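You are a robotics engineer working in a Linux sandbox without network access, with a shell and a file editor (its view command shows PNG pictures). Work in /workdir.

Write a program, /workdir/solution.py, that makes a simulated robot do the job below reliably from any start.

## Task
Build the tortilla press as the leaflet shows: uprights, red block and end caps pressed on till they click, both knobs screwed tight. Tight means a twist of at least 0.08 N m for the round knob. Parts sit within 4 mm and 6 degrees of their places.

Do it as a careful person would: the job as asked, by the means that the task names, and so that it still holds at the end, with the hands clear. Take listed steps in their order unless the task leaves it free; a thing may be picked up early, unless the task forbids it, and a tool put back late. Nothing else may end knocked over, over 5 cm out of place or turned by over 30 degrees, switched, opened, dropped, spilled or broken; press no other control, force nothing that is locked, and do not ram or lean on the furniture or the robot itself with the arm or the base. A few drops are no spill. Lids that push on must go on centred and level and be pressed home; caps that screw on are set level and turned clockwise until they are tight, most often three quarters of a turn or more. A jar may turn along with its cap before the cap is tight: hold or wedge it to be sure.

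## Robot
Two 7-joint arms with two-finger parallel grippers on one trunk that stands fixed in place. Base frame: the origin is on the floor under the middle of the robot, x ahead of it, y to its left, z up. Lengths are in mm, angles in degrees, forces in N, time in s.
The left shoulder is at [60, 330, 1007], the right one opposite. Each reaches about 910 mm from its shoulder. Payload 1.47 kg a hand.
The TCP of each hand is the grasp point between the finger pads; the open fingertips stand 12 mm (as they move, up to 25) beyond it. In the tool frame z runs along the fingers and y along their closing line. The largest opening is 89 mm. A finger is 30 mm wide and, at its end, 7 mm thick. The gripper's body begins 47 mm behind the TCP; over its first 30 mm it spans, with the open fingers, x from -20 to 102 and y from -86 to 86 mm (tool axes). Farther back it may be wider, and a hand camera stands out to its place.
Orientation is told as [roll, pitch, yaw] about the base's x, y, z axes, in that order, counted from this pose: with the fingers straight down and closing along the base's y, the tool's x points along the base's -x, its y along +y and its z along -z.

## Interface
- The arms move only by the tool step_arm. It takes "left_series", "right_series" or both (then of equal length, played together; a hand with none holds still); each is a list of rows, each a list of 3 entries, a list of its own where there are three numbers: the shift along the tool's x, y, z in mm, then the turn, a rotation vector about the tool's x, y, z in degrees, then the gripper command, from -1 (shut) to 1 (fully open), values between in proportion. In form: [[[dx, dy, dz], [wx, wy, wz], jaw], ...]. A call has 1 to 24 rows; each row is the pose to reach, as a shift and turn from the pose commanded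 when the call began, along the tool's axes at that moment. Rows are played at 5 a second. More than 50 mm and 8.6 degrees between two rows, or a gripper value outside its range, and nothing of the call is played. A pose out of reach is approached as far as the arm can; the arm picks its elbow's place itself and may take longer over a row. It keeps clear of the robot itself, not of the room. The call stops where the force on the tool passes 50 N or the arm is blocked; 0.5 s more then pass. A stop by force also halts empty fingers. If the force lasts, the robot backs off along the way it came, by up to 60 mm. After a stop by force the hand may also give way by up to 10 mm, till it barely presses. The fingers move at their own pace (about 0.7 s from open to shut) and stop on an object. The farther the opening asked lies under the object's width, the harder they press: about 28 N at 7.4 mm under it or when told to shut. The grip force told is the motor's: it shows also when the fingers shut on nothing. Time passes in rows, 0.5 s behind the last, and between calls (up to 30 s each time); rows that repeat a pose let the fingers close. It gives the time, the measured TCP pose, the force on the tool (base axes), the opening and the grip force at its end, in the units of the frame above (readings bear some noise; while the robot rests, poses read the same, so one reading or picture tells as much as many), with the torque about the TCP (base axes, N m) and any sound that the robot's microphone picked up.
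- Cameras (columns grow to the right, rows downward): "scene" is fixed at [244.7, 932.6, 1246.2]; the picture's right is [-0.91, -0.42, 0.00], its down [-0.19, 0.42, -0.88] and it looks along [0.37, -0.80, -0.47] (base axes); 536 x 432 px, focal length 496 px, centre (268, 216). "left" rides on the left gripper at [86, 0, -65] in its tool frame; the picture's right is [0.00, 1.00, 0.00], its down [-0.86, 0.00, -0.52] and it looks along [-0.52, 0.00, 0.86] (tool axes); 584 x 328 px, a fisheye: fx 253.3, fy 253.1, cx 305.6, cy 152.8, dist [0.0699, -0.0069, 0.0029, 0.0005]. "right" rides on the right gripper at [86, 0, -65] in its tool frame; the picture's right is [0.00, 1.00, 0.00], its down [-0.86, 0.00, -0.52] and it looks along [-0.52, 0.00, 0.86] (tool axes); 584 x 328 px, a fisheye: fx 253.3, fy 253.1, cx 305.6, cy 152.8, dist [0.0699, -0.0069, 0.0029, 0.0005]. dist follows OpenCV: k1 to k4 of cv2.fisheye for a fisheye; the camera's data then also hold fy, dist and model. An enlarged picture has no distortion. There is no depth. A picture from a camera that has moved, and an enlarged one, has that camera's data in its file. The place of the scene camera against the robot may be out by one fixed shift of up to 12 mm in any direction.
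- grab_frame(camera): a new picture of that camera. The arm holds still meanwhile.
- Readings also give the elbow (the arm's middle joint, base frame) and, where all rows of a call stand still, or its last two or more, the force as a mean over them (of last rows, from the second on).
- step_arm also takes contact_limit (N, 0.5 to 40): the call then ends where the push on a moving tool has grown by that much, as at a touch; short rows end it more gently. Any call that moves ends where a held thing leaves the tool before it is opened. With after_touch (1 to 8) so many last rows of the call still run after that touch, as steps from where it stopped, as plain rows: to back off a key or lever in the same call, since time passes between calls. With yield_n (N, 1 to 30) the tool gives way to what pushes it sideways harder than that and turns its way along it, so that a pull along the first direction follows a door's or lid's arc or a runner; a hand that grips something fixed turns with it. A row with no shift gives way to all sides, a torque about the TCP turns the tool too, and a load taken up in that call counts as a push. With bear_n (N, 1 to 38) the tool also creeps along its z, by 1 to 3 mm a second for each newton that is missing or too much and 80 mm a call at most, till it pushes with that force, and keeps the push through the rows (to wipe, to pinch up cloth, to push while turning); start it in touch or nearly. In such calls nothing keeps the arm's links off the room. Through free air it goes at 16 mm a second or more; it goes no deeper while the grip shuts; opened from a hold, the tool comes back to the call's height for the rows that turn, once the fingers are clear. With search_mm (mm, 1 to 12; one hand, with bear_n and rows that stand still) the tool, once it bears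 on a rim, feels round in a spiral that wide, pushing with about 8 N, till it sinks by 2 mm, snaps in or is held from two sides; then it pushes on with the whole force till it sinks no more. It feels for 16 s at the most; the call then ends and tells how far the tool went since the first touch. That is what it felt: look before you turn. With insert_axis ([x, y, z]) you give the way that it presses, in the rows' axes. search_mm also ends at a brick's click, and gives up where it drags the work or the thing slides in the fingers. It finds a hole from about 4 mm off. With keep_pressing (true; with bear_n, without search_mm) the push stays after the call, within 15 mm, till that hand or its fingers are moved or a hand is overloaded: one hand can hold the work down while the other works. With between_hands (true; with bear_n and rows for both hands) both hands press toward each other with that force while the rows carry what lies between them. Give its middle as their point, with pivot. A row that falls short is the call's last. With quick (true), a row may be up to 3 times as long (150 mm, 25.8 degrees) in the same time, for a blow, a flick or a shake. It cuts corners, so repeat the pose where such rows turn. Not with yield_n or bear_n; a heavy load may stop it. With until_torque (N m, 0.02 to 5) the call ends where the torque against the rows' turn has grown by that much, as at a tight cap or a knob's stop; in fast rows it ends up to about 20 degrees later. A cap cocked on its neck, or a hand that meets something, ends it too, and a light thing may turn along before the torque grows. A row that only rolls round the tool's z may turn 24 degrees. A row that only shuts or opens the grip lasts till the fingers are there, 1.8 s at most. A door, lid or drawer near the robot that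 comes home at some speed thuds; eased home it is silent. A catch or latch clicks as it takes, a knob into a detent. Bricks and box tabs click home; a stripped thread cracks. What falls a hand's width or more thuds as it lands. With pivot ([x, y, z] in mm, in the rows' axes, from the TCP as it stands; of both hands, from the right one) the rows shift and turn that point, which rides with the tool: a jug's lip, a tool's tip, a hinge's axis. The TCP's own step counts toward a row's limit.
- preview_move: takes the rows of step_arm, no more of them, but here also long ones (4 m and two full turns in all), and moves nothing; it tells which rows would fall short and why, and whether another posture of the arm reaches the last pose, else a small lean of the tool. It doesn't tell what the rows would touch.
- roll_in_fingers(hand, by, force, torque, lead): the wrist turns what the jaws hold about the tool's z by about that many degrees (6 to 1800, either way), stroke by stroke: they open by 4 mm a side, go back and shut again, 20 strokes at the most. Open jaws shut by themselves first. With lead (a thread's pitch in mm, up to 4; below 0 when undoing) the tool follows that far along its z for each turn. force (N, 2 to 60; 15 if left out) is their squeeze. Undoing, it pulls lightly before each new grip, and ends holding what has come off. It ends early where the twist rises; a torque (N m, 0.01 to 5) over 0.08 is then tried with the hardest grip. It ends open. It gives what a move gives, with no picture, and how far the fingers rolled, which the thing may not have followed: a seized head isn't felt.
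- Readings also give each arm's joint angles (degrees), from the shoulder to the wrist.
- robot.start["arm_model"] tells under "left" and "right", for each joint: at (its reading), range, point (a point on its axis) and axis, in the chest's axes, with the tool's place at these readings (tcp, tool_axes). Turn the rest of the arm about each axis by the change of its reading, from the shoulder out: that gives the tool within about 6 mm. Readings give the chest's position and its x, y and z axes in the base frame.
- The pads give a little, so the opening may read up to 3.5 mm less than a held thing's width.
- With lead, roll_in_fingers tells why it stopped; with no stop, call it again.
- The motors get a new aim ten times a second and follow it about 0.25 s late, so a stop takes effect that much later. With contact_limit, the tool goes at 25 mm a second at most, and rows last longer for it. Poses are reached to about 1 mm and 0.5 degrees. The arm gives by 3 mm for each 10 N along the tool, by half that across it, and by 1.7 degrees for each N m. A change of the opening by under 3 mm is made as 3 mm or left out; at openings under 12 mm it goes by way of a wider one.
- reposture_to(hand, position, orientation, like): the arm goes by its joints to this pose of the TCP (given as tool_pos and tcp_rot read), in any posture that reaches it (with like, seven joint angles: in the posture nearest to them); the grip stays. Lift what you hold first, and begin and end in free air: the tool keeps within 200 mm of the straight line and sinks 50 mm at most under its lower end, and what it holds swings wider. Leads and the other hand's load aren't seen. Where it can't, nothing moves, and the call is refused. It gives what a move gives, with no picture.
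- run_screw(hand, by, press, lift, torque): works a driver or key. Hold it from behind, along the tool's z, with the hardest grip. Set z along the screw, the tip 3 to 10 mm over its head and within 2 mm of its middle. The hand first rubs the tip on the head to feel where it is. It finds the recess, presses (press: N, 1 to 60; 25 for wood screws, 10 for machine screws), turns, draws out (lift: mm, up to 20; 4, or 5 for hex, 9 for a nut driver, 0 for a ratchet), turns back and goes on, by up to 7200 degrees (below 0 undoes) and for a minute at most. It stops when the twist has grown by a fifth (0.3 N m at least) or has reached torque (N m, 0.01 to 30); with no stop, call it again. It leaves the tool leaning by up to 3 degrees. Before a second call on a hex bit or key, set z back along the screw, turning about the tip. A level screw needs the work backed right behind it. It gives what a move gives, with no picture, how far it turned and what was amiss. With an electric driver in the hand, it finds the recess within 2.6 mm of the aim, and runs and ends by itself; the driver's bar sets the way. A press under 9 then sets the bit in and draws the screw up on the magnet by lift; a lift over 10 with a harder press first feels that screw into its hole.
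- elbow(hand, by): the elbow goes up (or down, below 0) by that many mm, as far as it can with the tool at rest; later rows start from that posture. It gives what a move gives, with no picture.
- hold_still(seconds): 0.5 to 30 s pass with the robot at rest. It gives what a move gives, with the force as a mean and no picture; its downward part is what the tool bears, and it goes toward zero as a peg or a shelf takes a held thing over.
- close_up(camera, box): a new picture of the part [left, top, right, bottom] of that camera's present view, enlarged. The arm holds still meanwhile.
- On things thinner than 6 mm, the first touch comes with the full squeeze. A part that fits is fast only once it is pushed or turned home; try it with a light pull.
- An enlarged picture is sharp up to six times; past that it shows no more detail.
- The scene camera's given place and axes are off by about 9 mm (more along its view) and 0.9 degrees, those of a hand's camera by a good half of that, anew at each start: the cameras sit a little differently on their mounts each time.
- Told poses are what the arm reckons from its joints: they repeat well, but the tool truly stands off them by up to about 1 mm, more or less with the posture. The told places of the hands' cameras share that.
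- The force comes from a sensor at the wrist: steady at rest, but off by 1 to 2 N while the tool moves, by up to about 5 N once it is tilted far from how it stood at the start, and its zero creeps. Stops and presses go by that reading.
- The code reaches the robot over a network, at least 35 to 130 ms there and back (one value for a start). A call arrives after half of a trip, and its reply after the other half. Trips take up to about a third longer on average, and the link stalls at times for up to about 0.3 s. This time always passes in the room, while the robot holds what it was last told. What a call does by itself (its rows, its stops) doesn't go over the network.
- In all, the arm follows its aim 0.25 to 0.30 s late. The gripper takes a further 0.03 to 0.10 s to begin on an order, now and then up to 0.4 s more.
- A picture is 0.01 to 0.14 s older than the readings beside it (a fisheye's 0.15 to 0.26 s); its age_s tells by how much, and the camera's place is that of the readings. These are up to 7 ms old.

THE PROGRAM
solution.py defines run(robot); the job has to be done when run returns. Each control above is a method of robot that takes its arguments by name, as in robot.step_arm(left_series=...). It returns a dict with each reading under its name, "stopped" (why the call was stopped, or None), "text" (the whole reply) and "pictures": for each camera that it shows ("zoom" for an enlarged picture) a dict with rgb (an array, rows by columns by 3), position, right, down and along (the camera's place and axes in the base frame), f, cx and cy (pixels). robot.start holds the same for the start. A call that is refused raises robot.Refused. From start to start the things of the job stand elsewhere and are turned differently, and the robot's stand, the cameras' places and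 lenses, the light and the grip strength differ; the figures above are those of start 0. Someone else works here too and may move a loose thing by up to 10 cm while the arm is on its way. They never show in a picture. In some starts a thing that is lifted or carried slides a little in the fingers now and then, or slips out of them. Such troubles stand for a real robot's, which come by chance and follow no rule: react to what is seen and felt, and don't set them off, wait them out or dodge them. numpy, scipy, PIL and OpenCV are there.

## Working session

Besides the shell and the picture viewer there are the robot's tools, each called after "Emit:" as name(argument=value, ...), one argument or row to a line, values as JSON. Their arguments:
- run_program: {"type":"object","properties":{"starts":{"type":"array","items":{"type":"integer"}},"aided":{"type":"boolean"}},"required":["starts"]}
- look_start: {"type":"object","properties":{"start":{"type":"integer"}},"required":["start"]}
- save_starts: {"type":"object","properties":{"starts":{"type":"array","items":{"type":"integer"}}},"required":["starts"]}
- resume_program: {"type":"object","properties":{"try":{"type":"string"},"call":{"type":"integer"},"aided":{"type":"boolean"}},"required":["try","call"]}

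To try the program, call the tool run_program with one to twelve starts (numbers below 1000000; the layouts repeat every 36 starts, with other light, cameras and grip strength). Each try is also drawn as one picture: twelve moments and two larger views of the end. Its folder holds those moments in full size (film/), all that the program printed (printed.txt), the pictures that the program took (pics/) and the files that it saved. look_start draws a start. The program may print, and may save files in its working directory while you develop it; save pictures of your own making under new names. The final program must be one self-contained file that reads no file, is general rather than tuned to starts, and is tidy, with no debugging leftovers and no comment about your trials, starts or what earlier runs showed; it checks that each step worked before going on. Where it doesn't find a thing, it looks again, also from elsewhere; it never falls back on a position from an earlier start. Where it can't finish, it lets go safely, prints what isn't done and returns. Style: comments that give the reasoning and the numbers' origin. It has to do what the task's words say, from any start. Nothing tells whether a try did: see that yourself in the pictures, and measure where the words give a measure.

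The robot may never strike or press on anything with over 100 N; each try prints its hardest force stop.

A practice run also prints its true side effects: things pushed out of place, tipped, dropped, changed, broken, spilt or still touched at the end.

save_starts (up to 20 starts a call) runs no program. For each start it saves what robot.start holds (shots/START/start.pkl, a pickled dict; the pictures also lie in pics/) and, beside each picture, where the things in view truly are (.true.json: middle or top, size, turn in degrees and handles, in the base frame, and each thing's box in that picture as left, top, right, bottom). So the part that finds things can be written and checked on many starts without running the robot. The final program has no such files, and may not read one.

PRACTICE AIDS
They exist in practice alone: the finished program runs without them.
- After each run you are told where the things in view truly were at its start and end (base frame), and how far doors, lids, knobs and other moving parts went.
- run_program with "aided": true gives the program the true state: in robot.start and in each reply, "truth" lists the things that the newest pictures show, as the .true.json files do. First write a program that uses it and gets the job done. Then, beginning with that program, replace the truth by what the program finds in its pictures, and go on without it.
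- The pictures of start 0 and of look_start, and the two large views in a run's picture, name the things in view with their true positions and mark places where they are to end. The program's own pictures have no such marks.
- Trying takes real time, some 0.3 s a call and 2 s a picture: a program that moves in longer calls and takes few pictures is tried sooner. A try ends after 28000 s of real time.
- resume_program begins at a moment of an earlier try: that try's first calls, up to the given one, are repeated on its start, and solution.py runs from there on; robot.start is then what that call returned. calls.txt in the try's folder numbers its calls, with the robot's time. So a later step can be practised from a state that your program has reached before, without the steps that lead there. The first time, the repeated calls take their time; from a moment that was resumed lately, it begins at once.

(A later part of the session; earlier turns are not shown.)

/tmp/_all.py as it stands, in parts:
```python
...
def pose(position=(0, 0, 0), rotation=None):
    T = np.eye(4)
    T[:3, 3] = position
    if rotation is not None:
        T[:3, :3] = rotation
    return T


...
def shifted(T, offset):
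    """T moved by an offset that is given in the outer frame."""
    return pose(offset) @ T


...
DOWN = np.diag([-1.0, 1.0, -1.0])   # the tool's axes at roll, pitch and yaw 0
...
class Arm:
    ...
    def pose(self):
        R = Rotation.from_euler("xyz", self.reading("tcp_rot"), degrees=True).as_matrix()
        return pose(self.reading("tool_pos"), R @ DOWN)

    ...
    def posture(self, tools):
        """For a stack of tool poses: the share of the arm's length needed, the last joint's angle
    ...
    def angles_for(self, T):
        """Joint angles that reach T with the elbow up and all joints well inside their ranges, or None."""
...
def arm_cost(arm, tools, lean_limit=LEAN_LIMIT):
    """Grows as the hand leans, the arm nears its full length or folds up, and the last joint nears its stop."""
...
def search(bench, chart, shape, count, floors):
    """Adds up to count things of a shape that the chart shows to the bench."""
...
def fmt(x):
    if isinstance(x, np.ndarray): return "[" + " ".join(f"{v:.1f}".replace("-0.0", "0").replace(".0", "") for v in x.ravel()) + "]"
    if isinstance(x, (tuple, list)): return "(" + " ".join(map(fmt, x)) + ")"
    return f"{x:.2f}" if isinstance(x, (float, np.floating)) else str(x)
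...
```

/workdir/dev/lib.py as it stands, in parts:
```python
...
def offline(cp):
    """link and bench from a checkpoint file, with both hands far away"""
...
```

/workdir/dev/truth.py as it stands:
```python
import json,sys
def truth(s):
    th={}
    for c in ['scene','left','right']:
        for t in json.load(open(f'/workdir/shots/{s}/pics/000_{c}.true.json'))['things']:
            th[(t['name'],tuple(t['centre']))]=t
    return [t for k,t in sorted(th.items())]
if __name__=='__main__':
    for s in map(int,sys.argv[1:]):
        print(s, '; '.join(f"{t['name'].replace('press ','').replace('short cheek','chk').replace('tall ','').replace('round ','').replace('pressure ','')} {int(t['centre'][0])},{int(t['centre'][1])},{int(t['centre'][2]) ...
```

```bash
cd /workdir; python3 - <<'E'
import glob,re
# height of the tool before each reposture
for f in sorted(glob.glob('runs/03[156]_*/calls_log.txt')):
    last={}; out=[]; n=0
    for l in open(f):
        if ' reposture_to ' in l:
            h=re.search(r"'hand': '(\w)",l)[1]; n+=1
            if h in last and last[h][2]<965: out.append((l.split()[0],h,last[h]))
        for h,p in re.findall(r" ([lr]) p=(\[[^]]*\])",l): last[h]=eval(p)
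    print(f[5:-14],n,out)
E
grep -h "out of reach" runs/03[56]_*/calls_log.txt | sed 's/F=.*q=/q=/; s/(1 is at the shoulder)//; s/hand out of reach, approached as far as the arm can//' | cut -c1-235
```

```text
031_start0 35 [('#586', 'r', [546.8, -89.6, 940.1])]
031_start10 31 []
031_start14 41 []
031_start15 50 []
031_start18 57 []
031_start23 39 [('#289', 'r', [584.6, -364.4, 834.9])]
031_start4 52 []
031_start9 46 []
035_start1 37 []
035_start18 48 [('#237', 'l', [642.1, 238.9, 843.9]), ('#379', 'l', [577.7, 286.9, 863.8]), ('#446', 'l', [482.2, 82.0, 854.7]), ('#490', 'r', [834.5, -238.7, 930.0])]
035_start2 27 [('#500', 'r', [547.4, -128.1, 937.7])]
035_start23 43 []
035_start3 34 [('#358', 'l', [581.7, 178.0, 956.7])]
035_start5 29 []
035_start6 30 [('#341', 'l', [486.7, -13.6, 886.1])]
035_start7 30 [('#447', 'l', [477.9, 74.4, 854.4])]
036_start12 29 []
036_start16 30 [('#635', 'r', [556.0, -86.8, 928.8])]
036_start17 35 []
036_start19 37 [('#342', 'l', [560.3, 87.5, 915.4])]
036_start20 42 [('#481', 'l', [471.7, 78.6, 857.2])]
036_start22 26 []
036_start45 45 []
036_start51 41 [('#300', 'l', [586.4, 178.3, 944.9]), ('#580', 'l', [521.8, 93.7, 956.1])]
#90 t=137.3 step_arm {'right_series': 14} r p=[526.2, -516.9, 1004.3] r=[1.8, -14.7, 20.8] q=[101, -102, -47, 109, -88, 120, -175] || right : row 8 (row 8: joint 7 at its end ; short by 9.0 mm and 9.0 degrees)
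#614 t=990.4 step_arm {'left_series': 22} l p=[498.3, -164.4, 951.8] r=[12.3, -41.1, -26.0] q=[114, 100, -109, 100, 90, 68, 175] || left : row 17 (row 17: joint 7 at its end ; short by 4.0 mm and 10.0 degrees)
#615 t=991.9 step_arm {'left_series': 4} l p=[497.9, -165.4, 952.1] r=[12.3, -41.1, -26.0] q=[114, 100, -109, 100, 90, 68, 175] || left : row 1 (row 1: joint 7 at its end ; short by 17.0 mm and 6.0 degrees)
#236 t=364.4 step_arm {'left_series': 4} l p=[642.1, 238.9, 843.9] r=[0.0, -15.0, -44.3] q=[-56, 88, 97, 105, -88, 81, -175] || left : row 1 (row 1: joint 7 at its end ; short by 35.0 mm and 1.0 degrees)
#378 t=591.9 step_arm {'left_series': 3} l p=[577.7, 286.9, 863.8] r=[0.3, -14.6, -44.6] q=[-70, 92, 102, 119, -87, 87, -175] || left : row 1 (row 1: joint 7 at its end ; short by 30.0 mm and 1.0 degrees)
#445 t=707.7 step_arm {'left_series': 3} l p=[482.2, 82.0, 854.7] r=[0.3, -44.5, 6.3] q=[-52, -71, 100, 140, 88, 24, 175] || left : row 1 (row 1: the arm would meet the robot's body; short by 40.0 mm and 0.0 degrees)
#489 t=837.9 step_arm {'right_series': 3} r p=[834.5, -238.7, 930.0] r=[-0.2, -29.7, -12.1] q=[43, 84, -99, 60, 92, 71, 175] || right : row 2 (row 2: joint 7 at its end ; short by 17.0 mm and 0.0 degrees)
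#498 t=761.4 step_arm {'right_series': 17} r p=[548.2, -127.0, 917.8] r=[-8.6, -2.9, 65.8] q=[140, -86, -70, 110, -88, 105, -176] || right : row 14 (row 14: joint 7 at its end ; short by 3.0 mm and 6.0 degrees)
#499 t=762.4 step_arm {'right_series': 2} r p=[547.4, -128.1, 937.7] r=[-8.7, -2.8, 65.2] q=[141, -86, -68, 109, -88, 108, -175] || right : row 1 (row 1: joint 7 at its end ; short by 12.0 mm and 0.0 degrees)
#31 t=43.4 step_arm {'right_series': 15} r p=[560.6, 58.6, 1034.3] r=[-2.6, -14.4, 9.8] q=[-95, -78, 64, 75, 83, 103, 176] || right : row 13 (row 13: joint 7 at its end ; short by 5.0 mm and 2.0 degrees)
#357 t=559.6 step_arm {'left_series': 3} l p=[581.7, 178.0, 956.7] r=[-0.2, 0.2, 95.9] q=[13, 61, 20, 26, 163, -94, 117] || left : row 3 (row 3: joint 6 at its end ; short by 24.0 mm and 0.0 degrees)
#93 t=140.5 step_arm {'right_series': 14} r p=[442.2, -478.4, 970.5] r=[0.3, -14.7, 29.6] q=[94, -116, -43, 129, -84, 127, -175] || right : row 10 (row 10: joint 2, 7 at its end ; short by 8.0 mm and 0.0 degrees)
#962 t=1444.7 step_arm {'left_series': 19} l p=[508.2, -37.2, 961.2] r=[-2.3, -2.1, -4.4] q=[90, 83, -113, 88, 86, 111, 175] || left : row 16 (row 16: joint 7 at its end ; short by 1.0 mm and 5.0 degrees)
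#331 t=494.3 step_arm {'left_series': 21} l p=[486.0, -13.7, 878.0] r=[2.6, -44.7, -6.3] q=[-53, -69, 99, 129, 81, 25, 175] || left : row 20 (row 20: joint 7 at its end ; short by 4.0 mm and 3.0 degrees)
#340 t=503.5 step_arm {'left_series': 3} l p=[486.7, -13.6, 886.1] r=[2.7, -44.7, -6.3] q=[-52, -71, 97, 129, 81, 28, 175] || left : row 1 (row 1: the arm would meet the robot's body; short by 26.0 mm and 0.0 degrees)
#446 t=693.7 step_arm {'left_series': 3} l p=[477.9, 74.4, 854.4] r=[-0.2, -44.8, 6.0] q=[129, 70, -79, 140, 88, 23, 176] || left : row 1 (row 1: joint 7 at its end ; short by 37.0 mm and 0.0 degrees)
#634 t=1003.9 step_arm {'right_series': 2} r p=[556.0, -86.8, 928.8] r=[-0.3, -0.1, 96.3] q=[20, 66, 36, 25, 148, -93, -62] || right : row 1 (row 1: joint 6 at its end ; short by 21.0 mm and 0.0 degrees)
#441 t=689.6 step_arm {'left_series': 22} l p=[513.1, -33.7, 953.7] r=[6.0, -43.6, -11.0] q=[124, 70, -92, 122, 71, 38, 175] || left : row 18 (row 18: joint 7 at its end ; short by 3.0 mm and 7.0 degrees)
#442 t=690.4 step_arm {'left_series': 3} l p=[513.0, -33.5, 952.5] r=[6.0, -43.5, -11.0] q=[124, 70, -92, 122, 71, 37, 176] || left : row 1 (row 1: the arm would meet the robot's body; short by 24.0 mm and 4.0 degrees)
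#341 t=535.3 step_arm {'left_series': 3} l p=[560.3, 87.5, 915.4] r=[0.3, -0.3, -86.8] q=[21, 67, 31, 24, 152, -92, -54] || left : row 2 (row 2: joint 6 at its end ; short by 30.0 mm and 0.0 degrees)
#999 t=1528.5 step_arm {'left_series': 19} l p=[475.5, -38.5, 961.1] r=[-2.4, -1.9, -4.0] q=[96, 82, -112, 94, 82, 109, 175] || left : row 16 (row 16: joint 7 at its end ; short by 1.0 mm and 5.0 degrees)
#480 t=782.5 step_arm {'left_series': 4} l p=[471.7, 78.6, 857.2] r=[-0.5, -44.6, 6.2] q=[131, 71, -80, 141, 89, 25, 176] || left : row 1 (row 1: joint 7 at its end ; short by 21.0 mm and 0.0 degrees)
#31 t=44.2 step_arm {'right_series': 15} r p=[583.3, 65.3, 1023.9] r=[-4.5, -28.6, 9.4] q=[-88, -85, 65, 87, 84, 86, 175] || right : row 14 (row 14: joint 7 at its end ; short by 18.0 mm and 8.0 degrees)
#299 t=471.4 step_arm {'left_series': 3} l p=[586.4, 178.3, 944.9] r=[-0.5, -0.1, 95.5] q=[12, 63, 26, 26, 157, -93, 118] || left : row 3 (row 3: joint 6 at its end ; short by 36.0 mm and 0.0 degrees)
#579 t=907.6 step_arm {'left_series': 1} l p=[521.8, 93.7, 956.1] r=[-0.1, -0.3, 14.6] q=[78, 97, -126, 100, 91, 126, 175] || left : row 1 (row 1: joint 7 at its end ; short by 24.0 mm and 1.0 degrees)
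#1237 t=2110.2 step_arm {'left_series': 4} l p=[598.9, 275.4, 797.8] r=[0.4, -44.9, 149.8] q=[13, 79, -5, 22, -10, 122, -22] || left : row 2 (row 2: the arm is stretched; short by 5.0 mm and 0.0 degrees)
```

```bash
cd /workdir; cat dev/lib.py | head -40; python3 - <<'E'
import sys
sys.argv=['x']
exec(open('/workdir/dev/lib.py').read())
link,bench=offline(sorted(glob.glob('runs/036_start20/cp_*taken_cheek*'))[1])
L,R=link.arms
print(np.array(L.model['range']).T)
for p,r in (([496.7,80.6,880.8],[0.6,-44.6,5.5]),([486,-13.7,878],[0,-44.7,-6.3]),([505,80,880],[0,-45,0]),([510,170,880],[0,-45,0]),([490,80,880],[0,-45,-6])):
    T=pose(p,Rotation.from_euler('xyz',r,degrees=True).as_matrix()@DOWN)
    print(p,r,'roll',fmt(L.posture(T)[1]),'cost',fmt(arm_cost(L,T[None])),fmt(L.angles_for(T)),fmt(L.angles_for(shifted(T,100*Z))),fmt(L.angles_for(shifted(T,-62*Z))))
E
for d in runs/03[56]_*; do echo "$(basename $d) $(grep -h "r=\[[-0-9.]*, -4[3-6]" $d/calls_log.txt | grep "contact_limit': 8" | grep -o " [lr] p=\[[45][^]]*\]\| q=\[[^]]*\]" | tail -n +1 | paste - - | awk -F'[][,]' '$2<520 && $3>-30 && $4<840 {print $1,$2,$3,$7,$8,$9,$10,$11,$12,$13}' | tail -1)"; done
```

```text
import sys, glob, pickle, time, os
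os.environ.setdefault("OPENBLAS_NUM_THREADS", "1")
sys.path.insert(0, '/workdir/dev')
from truth import truth
_text = "".join(open(f).read() for f in sorted(glob.glob('/workdir/src/*.py'))) + open('/workdir/dev/debug.py').read()
open('/tmp/_all.py', 'w').write(_text)
exec(compile(_text, '/tmp/_all.py', 'exec'))
SURVEYS = {int(f.split('start')[1].split('/')[0]): f for f in sorted(glob.glob('/workdir/runs/*/survey.pkl'))}
def log(*a): print(" ".join(map(fmt, a)))
def offline(cp):
    """link and bench from a checkpoint file, with both hands far away"""
    import json
    global RESUME
    class F: pass
    r = F(); r.start = pickle.load(open('/workdir/shots/0/start.pkl', 'rb'))
    for s, y in (("left", 470), ("right", -470)): r.start[s + "_tool_pos"] = [300, y * 2, 1030]
    RESUME = (json.load(open(cp)), dict(lens={k: r.start['pictures']['left'][k] for k in ("f", "fy", "cx", "cy", "dist")}, arm_model=r.start['arm_model']))
    return start_up(r)
def run_views(folder, calls=None):
    """{call: View} for the close-ups of a run, with the mounts of its last checkpoint"""
    import json
    cp = json.load(open(sorted(glob.glob(folder + '/cp_*.json'))[-1])); out = {}
    rows = [l.split() for l in open(folder + '/views.txt')]; files = sorted(glob.glob(folder + '/pics/*zoom*.png'))
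    class A: pass
    for (call, side, opening), f in zip(rows, files):
        if calls is not None and int(call) not in calls: continue
        j = json.load(open(f[:-4] + '.json')); a = A(); st = cp['arms'][side == 'right']
        j = j.get('camera', j) if isinstance(j.get('camera'), dict) else j
        told = pose(j['position'], Rotation.from_matrix(np.array([j['right'], j['down'], j['along']]).T).as_matrix())
        a.side, a.mount_error, a.pose, a.opening, a.held, a.white = side, np.array(st[0]), told @ inv(CAMERA_MOUNT), float(opening), None, np.float32(st[5])
        a.other = A(); a.other.opening, a.other.pose = 88, pose((0, 0, 3000))
        out[int(call)] = View(dict(j, rgb=cv2.imread(f)[..., ::-1].copy()), a)
    return out
[[-175. -116. -175.   -3. -175.  -95. -175.]
 [ 175.  118.  175.  181.  175.  178.  175.]]
[496.7, 80.6, 880.8] [0.6, -44.6, 5.5] roll 138.46 cost [1.2] [33.8 3 1.5 137.9 -84.9 28 -64.1] [33.7 -9.6 3 137.1 -61.6 32.5 -89.3] [34.1 12.7 1.4 135.7 -99 28.5 -48.2]
[486, -13.7, 878] [0, -44.7, -6.3] roll 143.90 cost [1.6] [42 10 0.4 129.8 -86.7 24.6 -66.3] [42.1 -1.9 1.7 129.9 -63.1 28.6 -91.5] [42.1 18.9 0.6 127.4 -100.7 25.2 -50.8]
[505, 80, 880] [0, -45, 0] roll 146.82 cost [1.5] [31.2 3.6 0.6 137.3 -93.3 21.9 -62.8] [31 -9.5 2 138.1 -64.2 25 -93.2] [31.4 13.3 1.2 134.7 -109.2 23.9 -45.1]
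[510, 170, 880] [0, -45, 0] roll 157.66 cost [2.8] [35.6 8.4 5.6 147.3 67.7 -30.9 146.7] [16.6 -17.1 1.5 147.2 -63.1 13.9 -104.4] [18.6 8.7 1.5 140 -129.3 18.5 -34.9]
[490, 80, 880] [0, -45, -6] roll 152.71 cost [2] [30.2 1.4 0 139.7 -101.2 17.2 -60.6] [29.6 -12.7 1.6 142.1 -64.5 19.2 -98.2] [30.4 11.4 1.4 136.9 -118.9 20.8 -40.8]
035_start1  r p= 501.3  37.5  30  42  121  -97  51  -55 
035_start18 
035_start2  r p= 497.8  92.2  55  -59  117  10  13  -115 
035_start23  q= 16  24  15  -50 	 q= 16  24  2  119
035_start3  l p= 499.5  168.8  -22  158  150  52  -32  176 
035_start5  r p= 507.1  80.5  27  -17  116  -81  23  -63 
035_start6  l p= 488.3  -17.1  22  -22  126  -89  21  -53 
035_start7  l p= 502.3  78.9  66  -72  135  93  16  169 
036_start12  l p= 507.4  88.0  43  -59  124  154  -3  84 
036_start16 
036_start17  l p= 505.9  173.9  60  -73  142  132  22  115 
036_start19 
036_start20  l p= 496.5  80.3  68  -71  135  96  17  168 
036_start22 
036_start45  r p= 509.1  85.4  45  -55  120  -16  6  -103 
036_start51  l p= 504.6  170.7  23  -13  149  50  -34  176 
```

```bash
cd /workdir && wc -l src/* && cat src/f_bench.py
```

```text
   100 src/a_geom.py
   125 src/b_shape.py
   249 src/c_parts.py
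   233 src/d_vision.py
   260 src/e_arm.py
   177 src/f_bench.py
   305 src/g_plan.py
   284 src/h_find.py
   665 src/i_hands.py
    99 src/j_base.py
   276 src/k_job.py
  2773 total


# ----------------------------------------------------------------------------
# The bench: what lies where, and how much room it leaves
# ----------------------------------------------------------------------------
FAR = 60.0      # room beyond this many mm is of no interest
FLAT_THINGS = (PLATE_BOARD, LEVER_BOARD, CLUTTER)


class Thing:
    def __init__(self, shape, T):
        self.shape, self.T = shape, T
        self.seat = None    # its pose in the press frame, once it is mounted
        self.sure = False   # whether it has been seen from near by to lie so

    @property
    def middle(self):
        return apply(self.T, self.shape.middle)


class Bench:
    def __init__(self):
        self.things, self.table = [], 0.0
        self.phantoms = []      # shapes and places that a near look did not bear out

    def every(self, *shapes):
        return [thing for thing in self.things if thing.shape in shapes]

    def loose(self, shape):
        return [thing for thing in self.every(shape) if thing.seat is None]

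    @property
    def mounted(self):
        return [thing for thing in self.things if thing.seat is not None]

    @property
    def frame(self):
        """The base and the uprights in it: they stand rigidly together, while the other parts have play."""
        return [thing for thing in self.mounted if thing.shape in (BASE, CHEEK, POST)]

    @property
    def press(self):
        """The press frame."""
        return self.every(BASE)[0].T

    @press.setter
    def press(self, T):
        for thing in self.mounted:
            thing.T = T @ thing.seat

    def screens(self, skip, near):
        """The things that may hide something near a point from a camera above."""
        return [(thing.shape, thing.T) for thing in self.things if thing not in skip and thing.shape not in FLAT_THINGS
                and np.linalg.norm(thing.middle - near) < thing.shape.radius + 190]

    def room(self, points, skip=(), table=True):
        """How far each point is from the nearest thing."""
        flat = points.reshape(-1, 3)
        room = flat[:, 2] - self.table if table else np.full(len(flat), 2 * FAR)
        for thing in self.things:
            if thing not in skip:
                corners = apply(thing.T, thing.shape.corners)
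                near = np.flatnonzero(((flat > corners.min(0) - 2 * FAR) & (flat < corners.max(0) + 2 * FAR)).all(1))
                room[near] = np.minimum(room[near], thing.shape.distance(apply(inv(thing.T), flat[near])))
        return room.reshape(points.shape[:-1])

    def hand_room(self, arm, tools, opening, skip=()):
        """The least room round the hand and its wrist, for a stack of tool poses. The other hand counts if at work."""
        centres, radii = arm.balls(tools, opening)
        room = self.room(centres, skip)
        if arm.other.busy:
            room = np.minimum(room, arm.other.distance(centres))
        return np.minimum((room - radii).min(1), FAR)

    def path_room(self, arm, poses):
        """The least room round the hand and what it holds, along a path that is to be played now."""
        centres, radii = arm.swept(poses)
        return (np.minimum(self.room(centres, [arm.held]), arm.other.distance(centres)) - radii).min()

    def dismiss(self, thing):
        """Forgets a thing that must have been a misreading, and keeps it from being found again at once."""
        self.things.remove(thing)
        self.phantoms.append((thing.shape, thing.middle))


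def landing(bench, A, B):
    """From A to B; among the things, the last 50 mm at 50 mm a second. A stop by force comes 0.27 s after 50 N,
    and at that speed the push has not grown to 100 N by then."""
    if B[2, 3] > bench.table + 200:
        return line_poses(A, B, 45)
    near = nudged(B, difference(A, B) * 50 / max(gap(A, B)[0], 50))
    return line_poses(A, near, 45)[int(gap(A, near)[0] < 1):] + line_poses(near, B, 10)


def ways(bench, arm, T):
    """Free paths to T: near by, straight there; else up, across and down, as low as leaves 25 mm of room,
    with the hand twisting the short way round or the long one."""
    start = arm.pose
    distance, turning = gap(T, start)
    straight = line_poses(start, T, 15, 5)
    ends = min(bench.path_room(arm, [start]), bench.path_room(arm, [T]))
    if distance < 160 and turning < 30 and bench.path_room(arm, straight) > min(ends - 1, 20):
        yield landing(bench, start, T)
    (twist, swing), (last_twist, last_swing) = twist_and_swing(start[:3, :3]), twist_and_swing(T[:3, :3])
    short = wrap(last_twist - twist)
    # A far move stays 130 mm up, over things that may have been moved or missed.
    lowest = max(start[2, 3], T[2, 3], bench.table + 130 * (distance > 200))
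    for by in sorted((short, short - 360 * np.sign(short)), key=lambda by: (abs(arm.roll - by) > 190, abs(by))):
        count = int(max(distance / 40, np.hypot(by, np.linalg.norm(last_swing - swing)) / 7.5) + 1)
        level = [pose(start[:3, 3] + s * (T - start)[:3, 3],
                      hand_rotation(twist + s * by, swing + s * (last_swing - swing)))
                 for s in np.linspace(0, 1, count + 1)]
        for height in lowest + np.arange(0, 330, 30):
            across = [arm.within_reach(shifted(P, (height - P[2, 3]) * Z)) for P in level]
            if bench.path_room(arm, across) > 25:
                yield line_poses(start, across[0], 45)[:-1] + across + landing(bench, across[-1], T)
                break


def play(bench, arm, poses):
    """Follows a path. Empty fingers may still be round what they let go, so they stay as they are till clear."""
    asked, first = arm.asked_opening, 0
    if not arm.held and abs(asked - arm.opening) > 3:
        room = [bench.hand_room(arm, np.array([arm.pose] + poses), opening)
                for opening in np.linspace(arm.opening, asked, 5)]
        first = np.argmax(np.min(room, 0) > 12)
    for opening, part in ((arm.opening, poses[:first]), (asked, poses[max(first - 1, 0):])):
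        arm.asked_opening = opening
        stopped = arm.follow(part)
        if stopped:
            raise Trouble(f"the {arm.side} hand was stopped on its way: {stopped}")


def unwind(bench, arm, T):
    """Takes the arm by its joints to an easy posture over T. The tool may then sink by 50 mm and stray sideways,
    so this is done well above everything; and in steps, if it would stray too far."""
    def raised(P):
        return arm.within_reach(shifted(P, max(bench.table + 240 - P[2, 3], 0) * Z))

    log("unwind", arm.side, arm.reading("joint angles"), bool(arm.held))  # DEBUG
    easy = arm.angles_for(T)
    if easy is None or not arm.passes([raised(arm.pose), raised(T), T]):
        raise Trouble(f"the {arm.side} arm cannot get to its place")
    play(bench, arm, line_poses(arm.pose, raised(arm.pose), 45))
    first = arm.reading("joint angles")
    if not arm.reposture(raised(T), easy):
        for angles in np.linspace(first, easy, int(np.abs(easy - first).max() / 45) + 2)[1:]:
            if bench.path_room(arm, [raised(arm.tool_at(angles))]) > 40:
                arm.reposture(raised(arm.tool_at(angles)), angles)


def travel(bench, arm, T, then=None):
    """Takes the tool to T, in a posture that also lets it go on to a further pose, with some turn to spare."""
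    further = [] if then is None else [then @ pose(rotation=turn(Z, spare)) for spare in (0, 5, -5)]
    for unwound in (False, True):
        if unwound:
            unwind(bench, arm, T)
        elif arm.contorted and not arm.held and gap(T, arm.pose)[0] > 160:
            continue
        for poses in ways(bench, arm, T):
            if not arm.passes(poses): log("travel: other arm in the way", arm.side)  # DEBUG
            if arm.passes(poses) and arm.reaches(poses + further):
                play(bench, arm, poses)
                if max(gap(arm.pose, T)) < 6 and not (further and arm.contorted and not arm.held and not unwound):
                    return
                log("travel: short", gap(arm.pose, T), arm.reading("joint angles"))  # DEBUG
                break
    raise Trouble(f"the {arm.side} hand finds no way to its place")


def park(bench, arm):
    """Takes a hand out to its own side, clear of the other arm's work; with a part, low and over the table."""
    ahead, up = (bench.press[0, 3], 200) if arm.held else (360, 290)
    place = vec(ahead, arm.sign * 470, bench.table + up)
    if np.linalg.norm(arm.pose[:3, 3] - place) > 30:
        options = np.array([pose(place, hand_rotation(twist)) for twist in range(0, 360, 10)])
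        travel(bench, arm, options[np.argmin(np.abs(arm.posture(options)[1] - np.clip(arm.roll, -110, 110)))])
```

```bash
cd /workdir && cat src/e_arm.py && cat dev/ed.py
```

```text
# ----------------------------------------------------------------------------
# The arms
# ----------------------------------------------------------------------------
DOWN = np.diag([-1.0, 1.0, -1.0])   # the tool's axes at roll, pitch and yaw 0
UPPER_ARM, FOREARM = 297.7, 351.2   # these four lengths are those of robot.start["arm_model"]
WRIST_BACK, WRIST_ASIDE = 247.0, 76.0
WRIST_RADIUS = 52.0
MARGIN = 12.0   # kept round the bulky parts of the hand, which are modelled roughly


class Trouble(Exception):
    """A step did not work out."""


def hand_rotation(twist, swing=(0, 0, 0)):
    """The fingers down and turned by twist about the vertical, then swung by a level rotation vector."""
    return turn(swing, 1) @ turn(Z, twist) @ DOWN


def twist_and_swing(R):
    swing = aligning(-Z, R[:, 2])
    return heading(swing.T @ R @ DOWN @ X), rotvec(swing)


class Arm:
    def __init__(self, link, side):
        self.link, self.side = link, side
        self.sign = 1 if side == "left" else -1
        start = link.robot.start
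        self.model = start["arm_model"][side]
        self.chest = pose(start["chest position"], np.array(start["chest axes"]).T)
        self.shoulder = apply(self.chest, self.model["point"][0])
        self.lens = {key: start["pictures"][side][key] for key in ("f", "fy", "cx", "cy", "dist")}
        self.picture_size = start["pictures"][side]["rgb"].shape[1::-1]
        self.mount_error = np.eye(4)
        self.white = np.float32([1.07, 1.02, 0.91])     # warm daylight, until the disc has been seen
        self.asked_opening = FULL_OPENING
        self.held, self.in_hand, self.width = None, None, 0.0   # a Thing, its pose in the tool frame, the opening
        self.taken_from = None
        self.busy = False

    def reading(self, name):
        return np.array(self.link.last[f"{self.side}_{name}"], float)

    @property
    def pose(self):
        R = Rotation.from_euler("xyz", self.reading("tcp_rot"), degrees=True).as_matrix()
        return pose(self.reading("tool_pos"), R @ DOWN)

    @property
    def opening(self):
        return float(self.reading("opening"))

    @property
    def force(self):
        return self.reading("contact_force")

    @property
    def roll(self):
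        return -self.sign * self.reading("joint angles")[6]

    @property
    def other(self):
        return self.link.arms[self.sign > 0]

    def distance(self, points):
        """About how far each point is from this hand, its forearm and what it holds; they are taken as balls."""
        hand = [(0, 0, -25, 30), (0, 0, -110, 60), (0, 0, -170, 48), (0, 0, -220, 48), (0, 0, -270, 48),
                (90, 0, -72, 24), (55, 0, -100, 20)]
        half = self.opening / 2
        finger = [(half + 3, tip_reach(self.opening) - 18, 24), (half + 22, -55, 26), (30, -55, 38)]
        hand = np.array(hand + [(0, side * y, z, radius) for y, z, radius in finger for side in (-1, 1)], float)
        wrist = apply(self.links(self.reading("joint angles"))[5], self.model["point"][5])
        centres = np.r_[apply(self.pose, hand[:, :3]), np.linspace(wrist, self.reading("elbow"), 7)]
        radii = np.r_[hand[:, 3], np.full(7, WRIST_RADIUS)]
        distances = [np.linalg.norm(points - centre, axis=-1) - radius for centre, radius in zip(centres, radii)]
        if self.held:
            distances.append(self.held.shape.distance(apply(inv(self.held.T), points)))
        return np.min(distances, 0)

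    def balls(self, tools, opening):
        """The hand and its wrist as balls, for a stack of tool poses: the centres, and the radii with their margins."""
        balls = hand_balls(opening)
        centres = np.concatenate([apply_each(tools, balls[:, :3]), self.posture(tools)[2][:, None]], 1)
        return centres, np.r_[balls[:, 3] + MARGIN * balls[:, 4], WRIST_RADIUS + MARGIN]

    def swept(self, poses):
        """The same along a path, with the outline of what the hand holds."""
        tools = np.array(poses)
        centres, radii = self.balls(tools, max(self.opening, self.asked_opening))
        if self.held:
            outline = apply(self.in_hand, np.r_[self.held.shape.corners, self.held.shape.samples[::3, :3]])
            centres = np.concatenate([centres, apply_each(tools, outline)], 1)
            radii = np.r_[radii, np.zeros(len(outline))]
        return centres, radii

    def passes(self, poses):
        """Whether a path keeps off the other arm, or at least comes no nearer to it."""
        path = [self.pose] + [P for A, B in itertools.pairwise([self.pose, *poses]) for P in line_poses(A, B, 15)]
        centres, radii = self.swept(path)
        room = (self.other.distance(centres) - radii).min(1)
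        return room.min() > min(room[0] - 1, -3)    # both hands are modelled some mm too large

    def posture(self, tools):
        """For a stack of tool poses: the share of the arm's length needed, the last joint's angle
        (about the tool's z, 0 with the camera away from the shoulder) and the wrist's place."""
        z, hub = tools[..., :3, 2], tools[..., :3, 3] - WRIST_BACK * tools[..., :3, 2]
        out = hub - self.shoulder
        ahead = unit(np.cross(z, np.cross(Z, out)))
        wrist = hub - WRIST_ASIDE * ahead
        stretch = np.linalg.norm(wrist - self.shoulder, axis=-1) / (UPPER_ARM + FOREARM)
        x = tools[..., :3, 0]
        return stretch, np.degrees(np.arctan2((np.cross(ahead, x) * z).sum(-1), (ahead * x).sum(-1))), wrist

    def links(self, angles):
        """How each link stands at these joint angles, against the model."""
        model = self.model
        turns = turn(unit(np.array(model["axis"])), (angles - model["at"])[:, None])
        joints = [pose(point - R @ point, R) for point, R in zip(np.array(model["point"]), turns)]
        return list(itertools.accumulate(joints, np.matmul, initial=self.chest))

    def tool_at(self, angles):
        """The tool's pose at these joint angles, to about 6 mm."""
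        return self.links(angles)[-1] @ pose(self.model["tcp"], np.array(self.model["tool_axes"]).T)

    def angles_for(self, T):
        """Joint angles that reach T with the elbow up and all joints well inside their ranges, or None."""
        low, high = np.array(self.model["range"]).T
        easy = vec(-self.sign * heading(T[:3, 3] - self.shoulder), 10, 0, 100, 0, 70, 0)
        weights = 1 / vec(600, 900, 400, 3000, 1000, 1500, 3000)

        def misfit(angles):
            tight = np.maximum(np.maximum(low + 25 - angles, angles - high + 25), 0)
            return np.r_[difference(self.tool_at(angles), T) * (0.1, 0.1, 0.1, 0.5, 0.5, 0.5),
                         (angles - easy) * weights, tight / 60]

        fits = [least_squares(misfit, easy + (0, 0, 0, 0, 0, bend, roll), bounds=(low + 3, high - 3), max_nfev=40)
                for bend in (0, -90) for roll in (-120, 0, 120)]
        best = min(fits, key=lambda result: result.cost)
        return best.x if np.abs(best.fun[:6]).max() < 0.5 else None

    def within_reach(self, T):
        """T, drawn level toward the shoulder if it needs over 95 % of the arm's length."""
        while self.posture(T)[0] > 0.95:
            T = shifted(T, 4 * unit((self.shoulder - self.posture(T)[2]) * (1, 1, 0.3)))
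        return T

    def rows(self, poses):
        local = [inv(self.pose) @ T for T in poses]
        jaw = float(np.clip(2 * self.asked_opening / FULL_OPENING - 1, -1, 1))
        return [[T[:3, 3].tolist(), rotvec(T[:3, :3]).tolist(), jaw] for T in local]

    def follow(self, poses, **options):
        """Plays poses, one a row, and tells why the arm stopped short, if it did."""
        for k in range(0, len(poses), 22):
            chunk = list(poses[k:k + 22])
            # The arm ends a little off its aim; a row more keeps the first step of a call legal.
            chunk = line_poses(self.pose, chunk[0], 49, 8.4) + chunk[1:]
            if len(chunk) > 24:
                return "it fell short"
            stopped = self.link.call("step_arm", **{self.side + "_series": self.rows(chunk)}, **options)["stopped"]
            self.check_hold()
            if stopped:
                return stopped
        return None

    def move(self, T, step=45, **options):
        return self.follow(line_poses(self.pose, T, step), **options)

    def shift(self, offset, step=45, **options):
        return self.move(shifted(self.pose, offset), step, **options)

    def stay(self, count=1, **options):
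        return self.link.call("step_arm", **{self.side + "_series": self.rows([self.pose] * count)}, **options)

    def grip(self, opening):
        self.asked_opening = opening
        self.stay()

    def check_hold(self):
        """Held parts are 18 mm wide at least, and the fingers shut as soon as one is gone."""
        if self.held and self.opening < self.width - 4:
            thing, self.held = self.held, None
            thing.sure = False
            raise Trouble(f"the {thing.shape.name} slipped out of the fingers")

    def reaches(self, poses):
        """Whether the arm, from its present posture, can follow these poses."""
        kept = [poses[k] for k in np.unique(np.linspace(0, len(poses) - 1, 24).round().astype(int))]
        return "fall short" not in self.link.call("preview_move", **{self.side + "_series": self.rows(kept)})["text"]

    @property
    def contorted(self):
        """The arm picks its elbow's place as it goes, and in time winds its joints against each other."""
        angles = np.abs(self.reading("joint angles"))
        return angles[0] > 125 or angles[2] > 100 or angles[4] > 135 or self.reading("elbow")[2] < self.shoulder[2]

    def reposture(self, T, angles):
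        """Goes to T by the joints, in the posture nearest to the angles; tells whether there was a way."""
        orientation = Rotation.from_matrix(T[:3, :3] @ DOWN).as_euler("xyz", degrees=True).tolist()
        try:
            self.link.call("reposture_to", hand=self.side, position=T[:3, 3].tolist(), orientation=orientation,
                           like=angles.tolist())
        except Trouble:
            return False
        self.check_hold()
        return True

    def look(self, point, radius):
        """An enlarged picture of so many mm around a point."""
        if self.link.moved:     # a picture is up to 0.26 s old, and the arm settles for some tenths more
            self.link.call("hold_still", seconds=0.5)
        q = apply(inv(self.pose @ CAMERA_MOUNT @ self.mount_error), point)
        x, y = q[:2] / max(q[2], 30)
        half = float(np.clip(radius * np.linalg.norm(q) / max(q[2], 30) ** 2, 0.2, 0.9))
        # The picture comes square, as wide as the box, so a flat box can reach past the fisheye's top.
        lens = self.lens
        K = np.array([[lens["f"], 0, lens["cx"]], [0, lens["fy"], lens["cy"]], [0, 0, 1]])
        ends = cv2.fisheye.distortPoints(np.array([[[x - half, y], [x + half, y]]]), K, vec(*lens["dist"]))[0]
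        width, height = self.picture_size
        left = int(np.clip(ends[0, 0], 0, width - 60))
        right = int(np.clip(ends[1, 0], left + 60, width))
        row = int(np.clip(ends[:, 1].mean(), 8, height - 8))
        reply = self.link.call("close_up", camera=self.side, box=[left, row - 8, right, row + 8])
        return View(reply["pictures"]["zoom"], self)


def line_poses(A, B, step, degrees=8.0):
    """Even steps from A to B, without A."""
    way = difference(B, A)
    count = int(max(1, np.ceil(np.linalg.norm(way[:3]) / step), np.ceil(np.linalg.norm(way[3:]) / degrees)))
    return [nudged(A, way * k / count) for k in range(1, count + 1)]


class Link:
    """Makes the calls and keeps the newest readings."""

    def __init__(self, robot):
        self.robot, self.last, self.moved = robot, robot.start, False
        self.clicks = 0
        self.arms = [Arm(self, "left"), Arm(self, "right")]

    def call(self, name, **arguments):
        try:
            reply = getattr(self.robot, name)(**arguments)
        except self.robot.Refused as refusal:
            log("REFUSED", name, refusal)  # DEBUG
            raise Trouble(f"{name} was refused: {refusal}") from refusal
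        if "left_tool_pos" in reply:
            self.last = reply
            for arm in self.arms:
                if arm.held:
                    arm.held.T = arm.pose @ arm.in_hand
        if name != "preview_move":
            self.moved = name not in ("hold_still", "close_up")
        self.clicks += any(line.startswith("heard") and "snap" in line for line in reply["text"].splitlines())
        trace_call(self, name, arguments, reply)  # DEBUG
        return reply
def sub(f, a, b, cnt=1):
    f = f if '/' in f else __import__('glob').glob(f'/workdir/src/{f}*.py')[0]
    s = open(f).read(); assert a in s, (f, a); open(f, 'w').write(s.replace(a, b, cnt))
def between(f, a, b, new):
    """replace from the start of a up to (not including) b; b=None: to the end"""
    f = f if '/' in f else __import__('glob').glob(f'/workdir/src/{f}*.py')[0]
    s = open(f).read(); i = s.index(a); j = len(s) if b is None else s.index(b, i + 1); open(f, 'w').write(s[:i] + new + s[j:])
```

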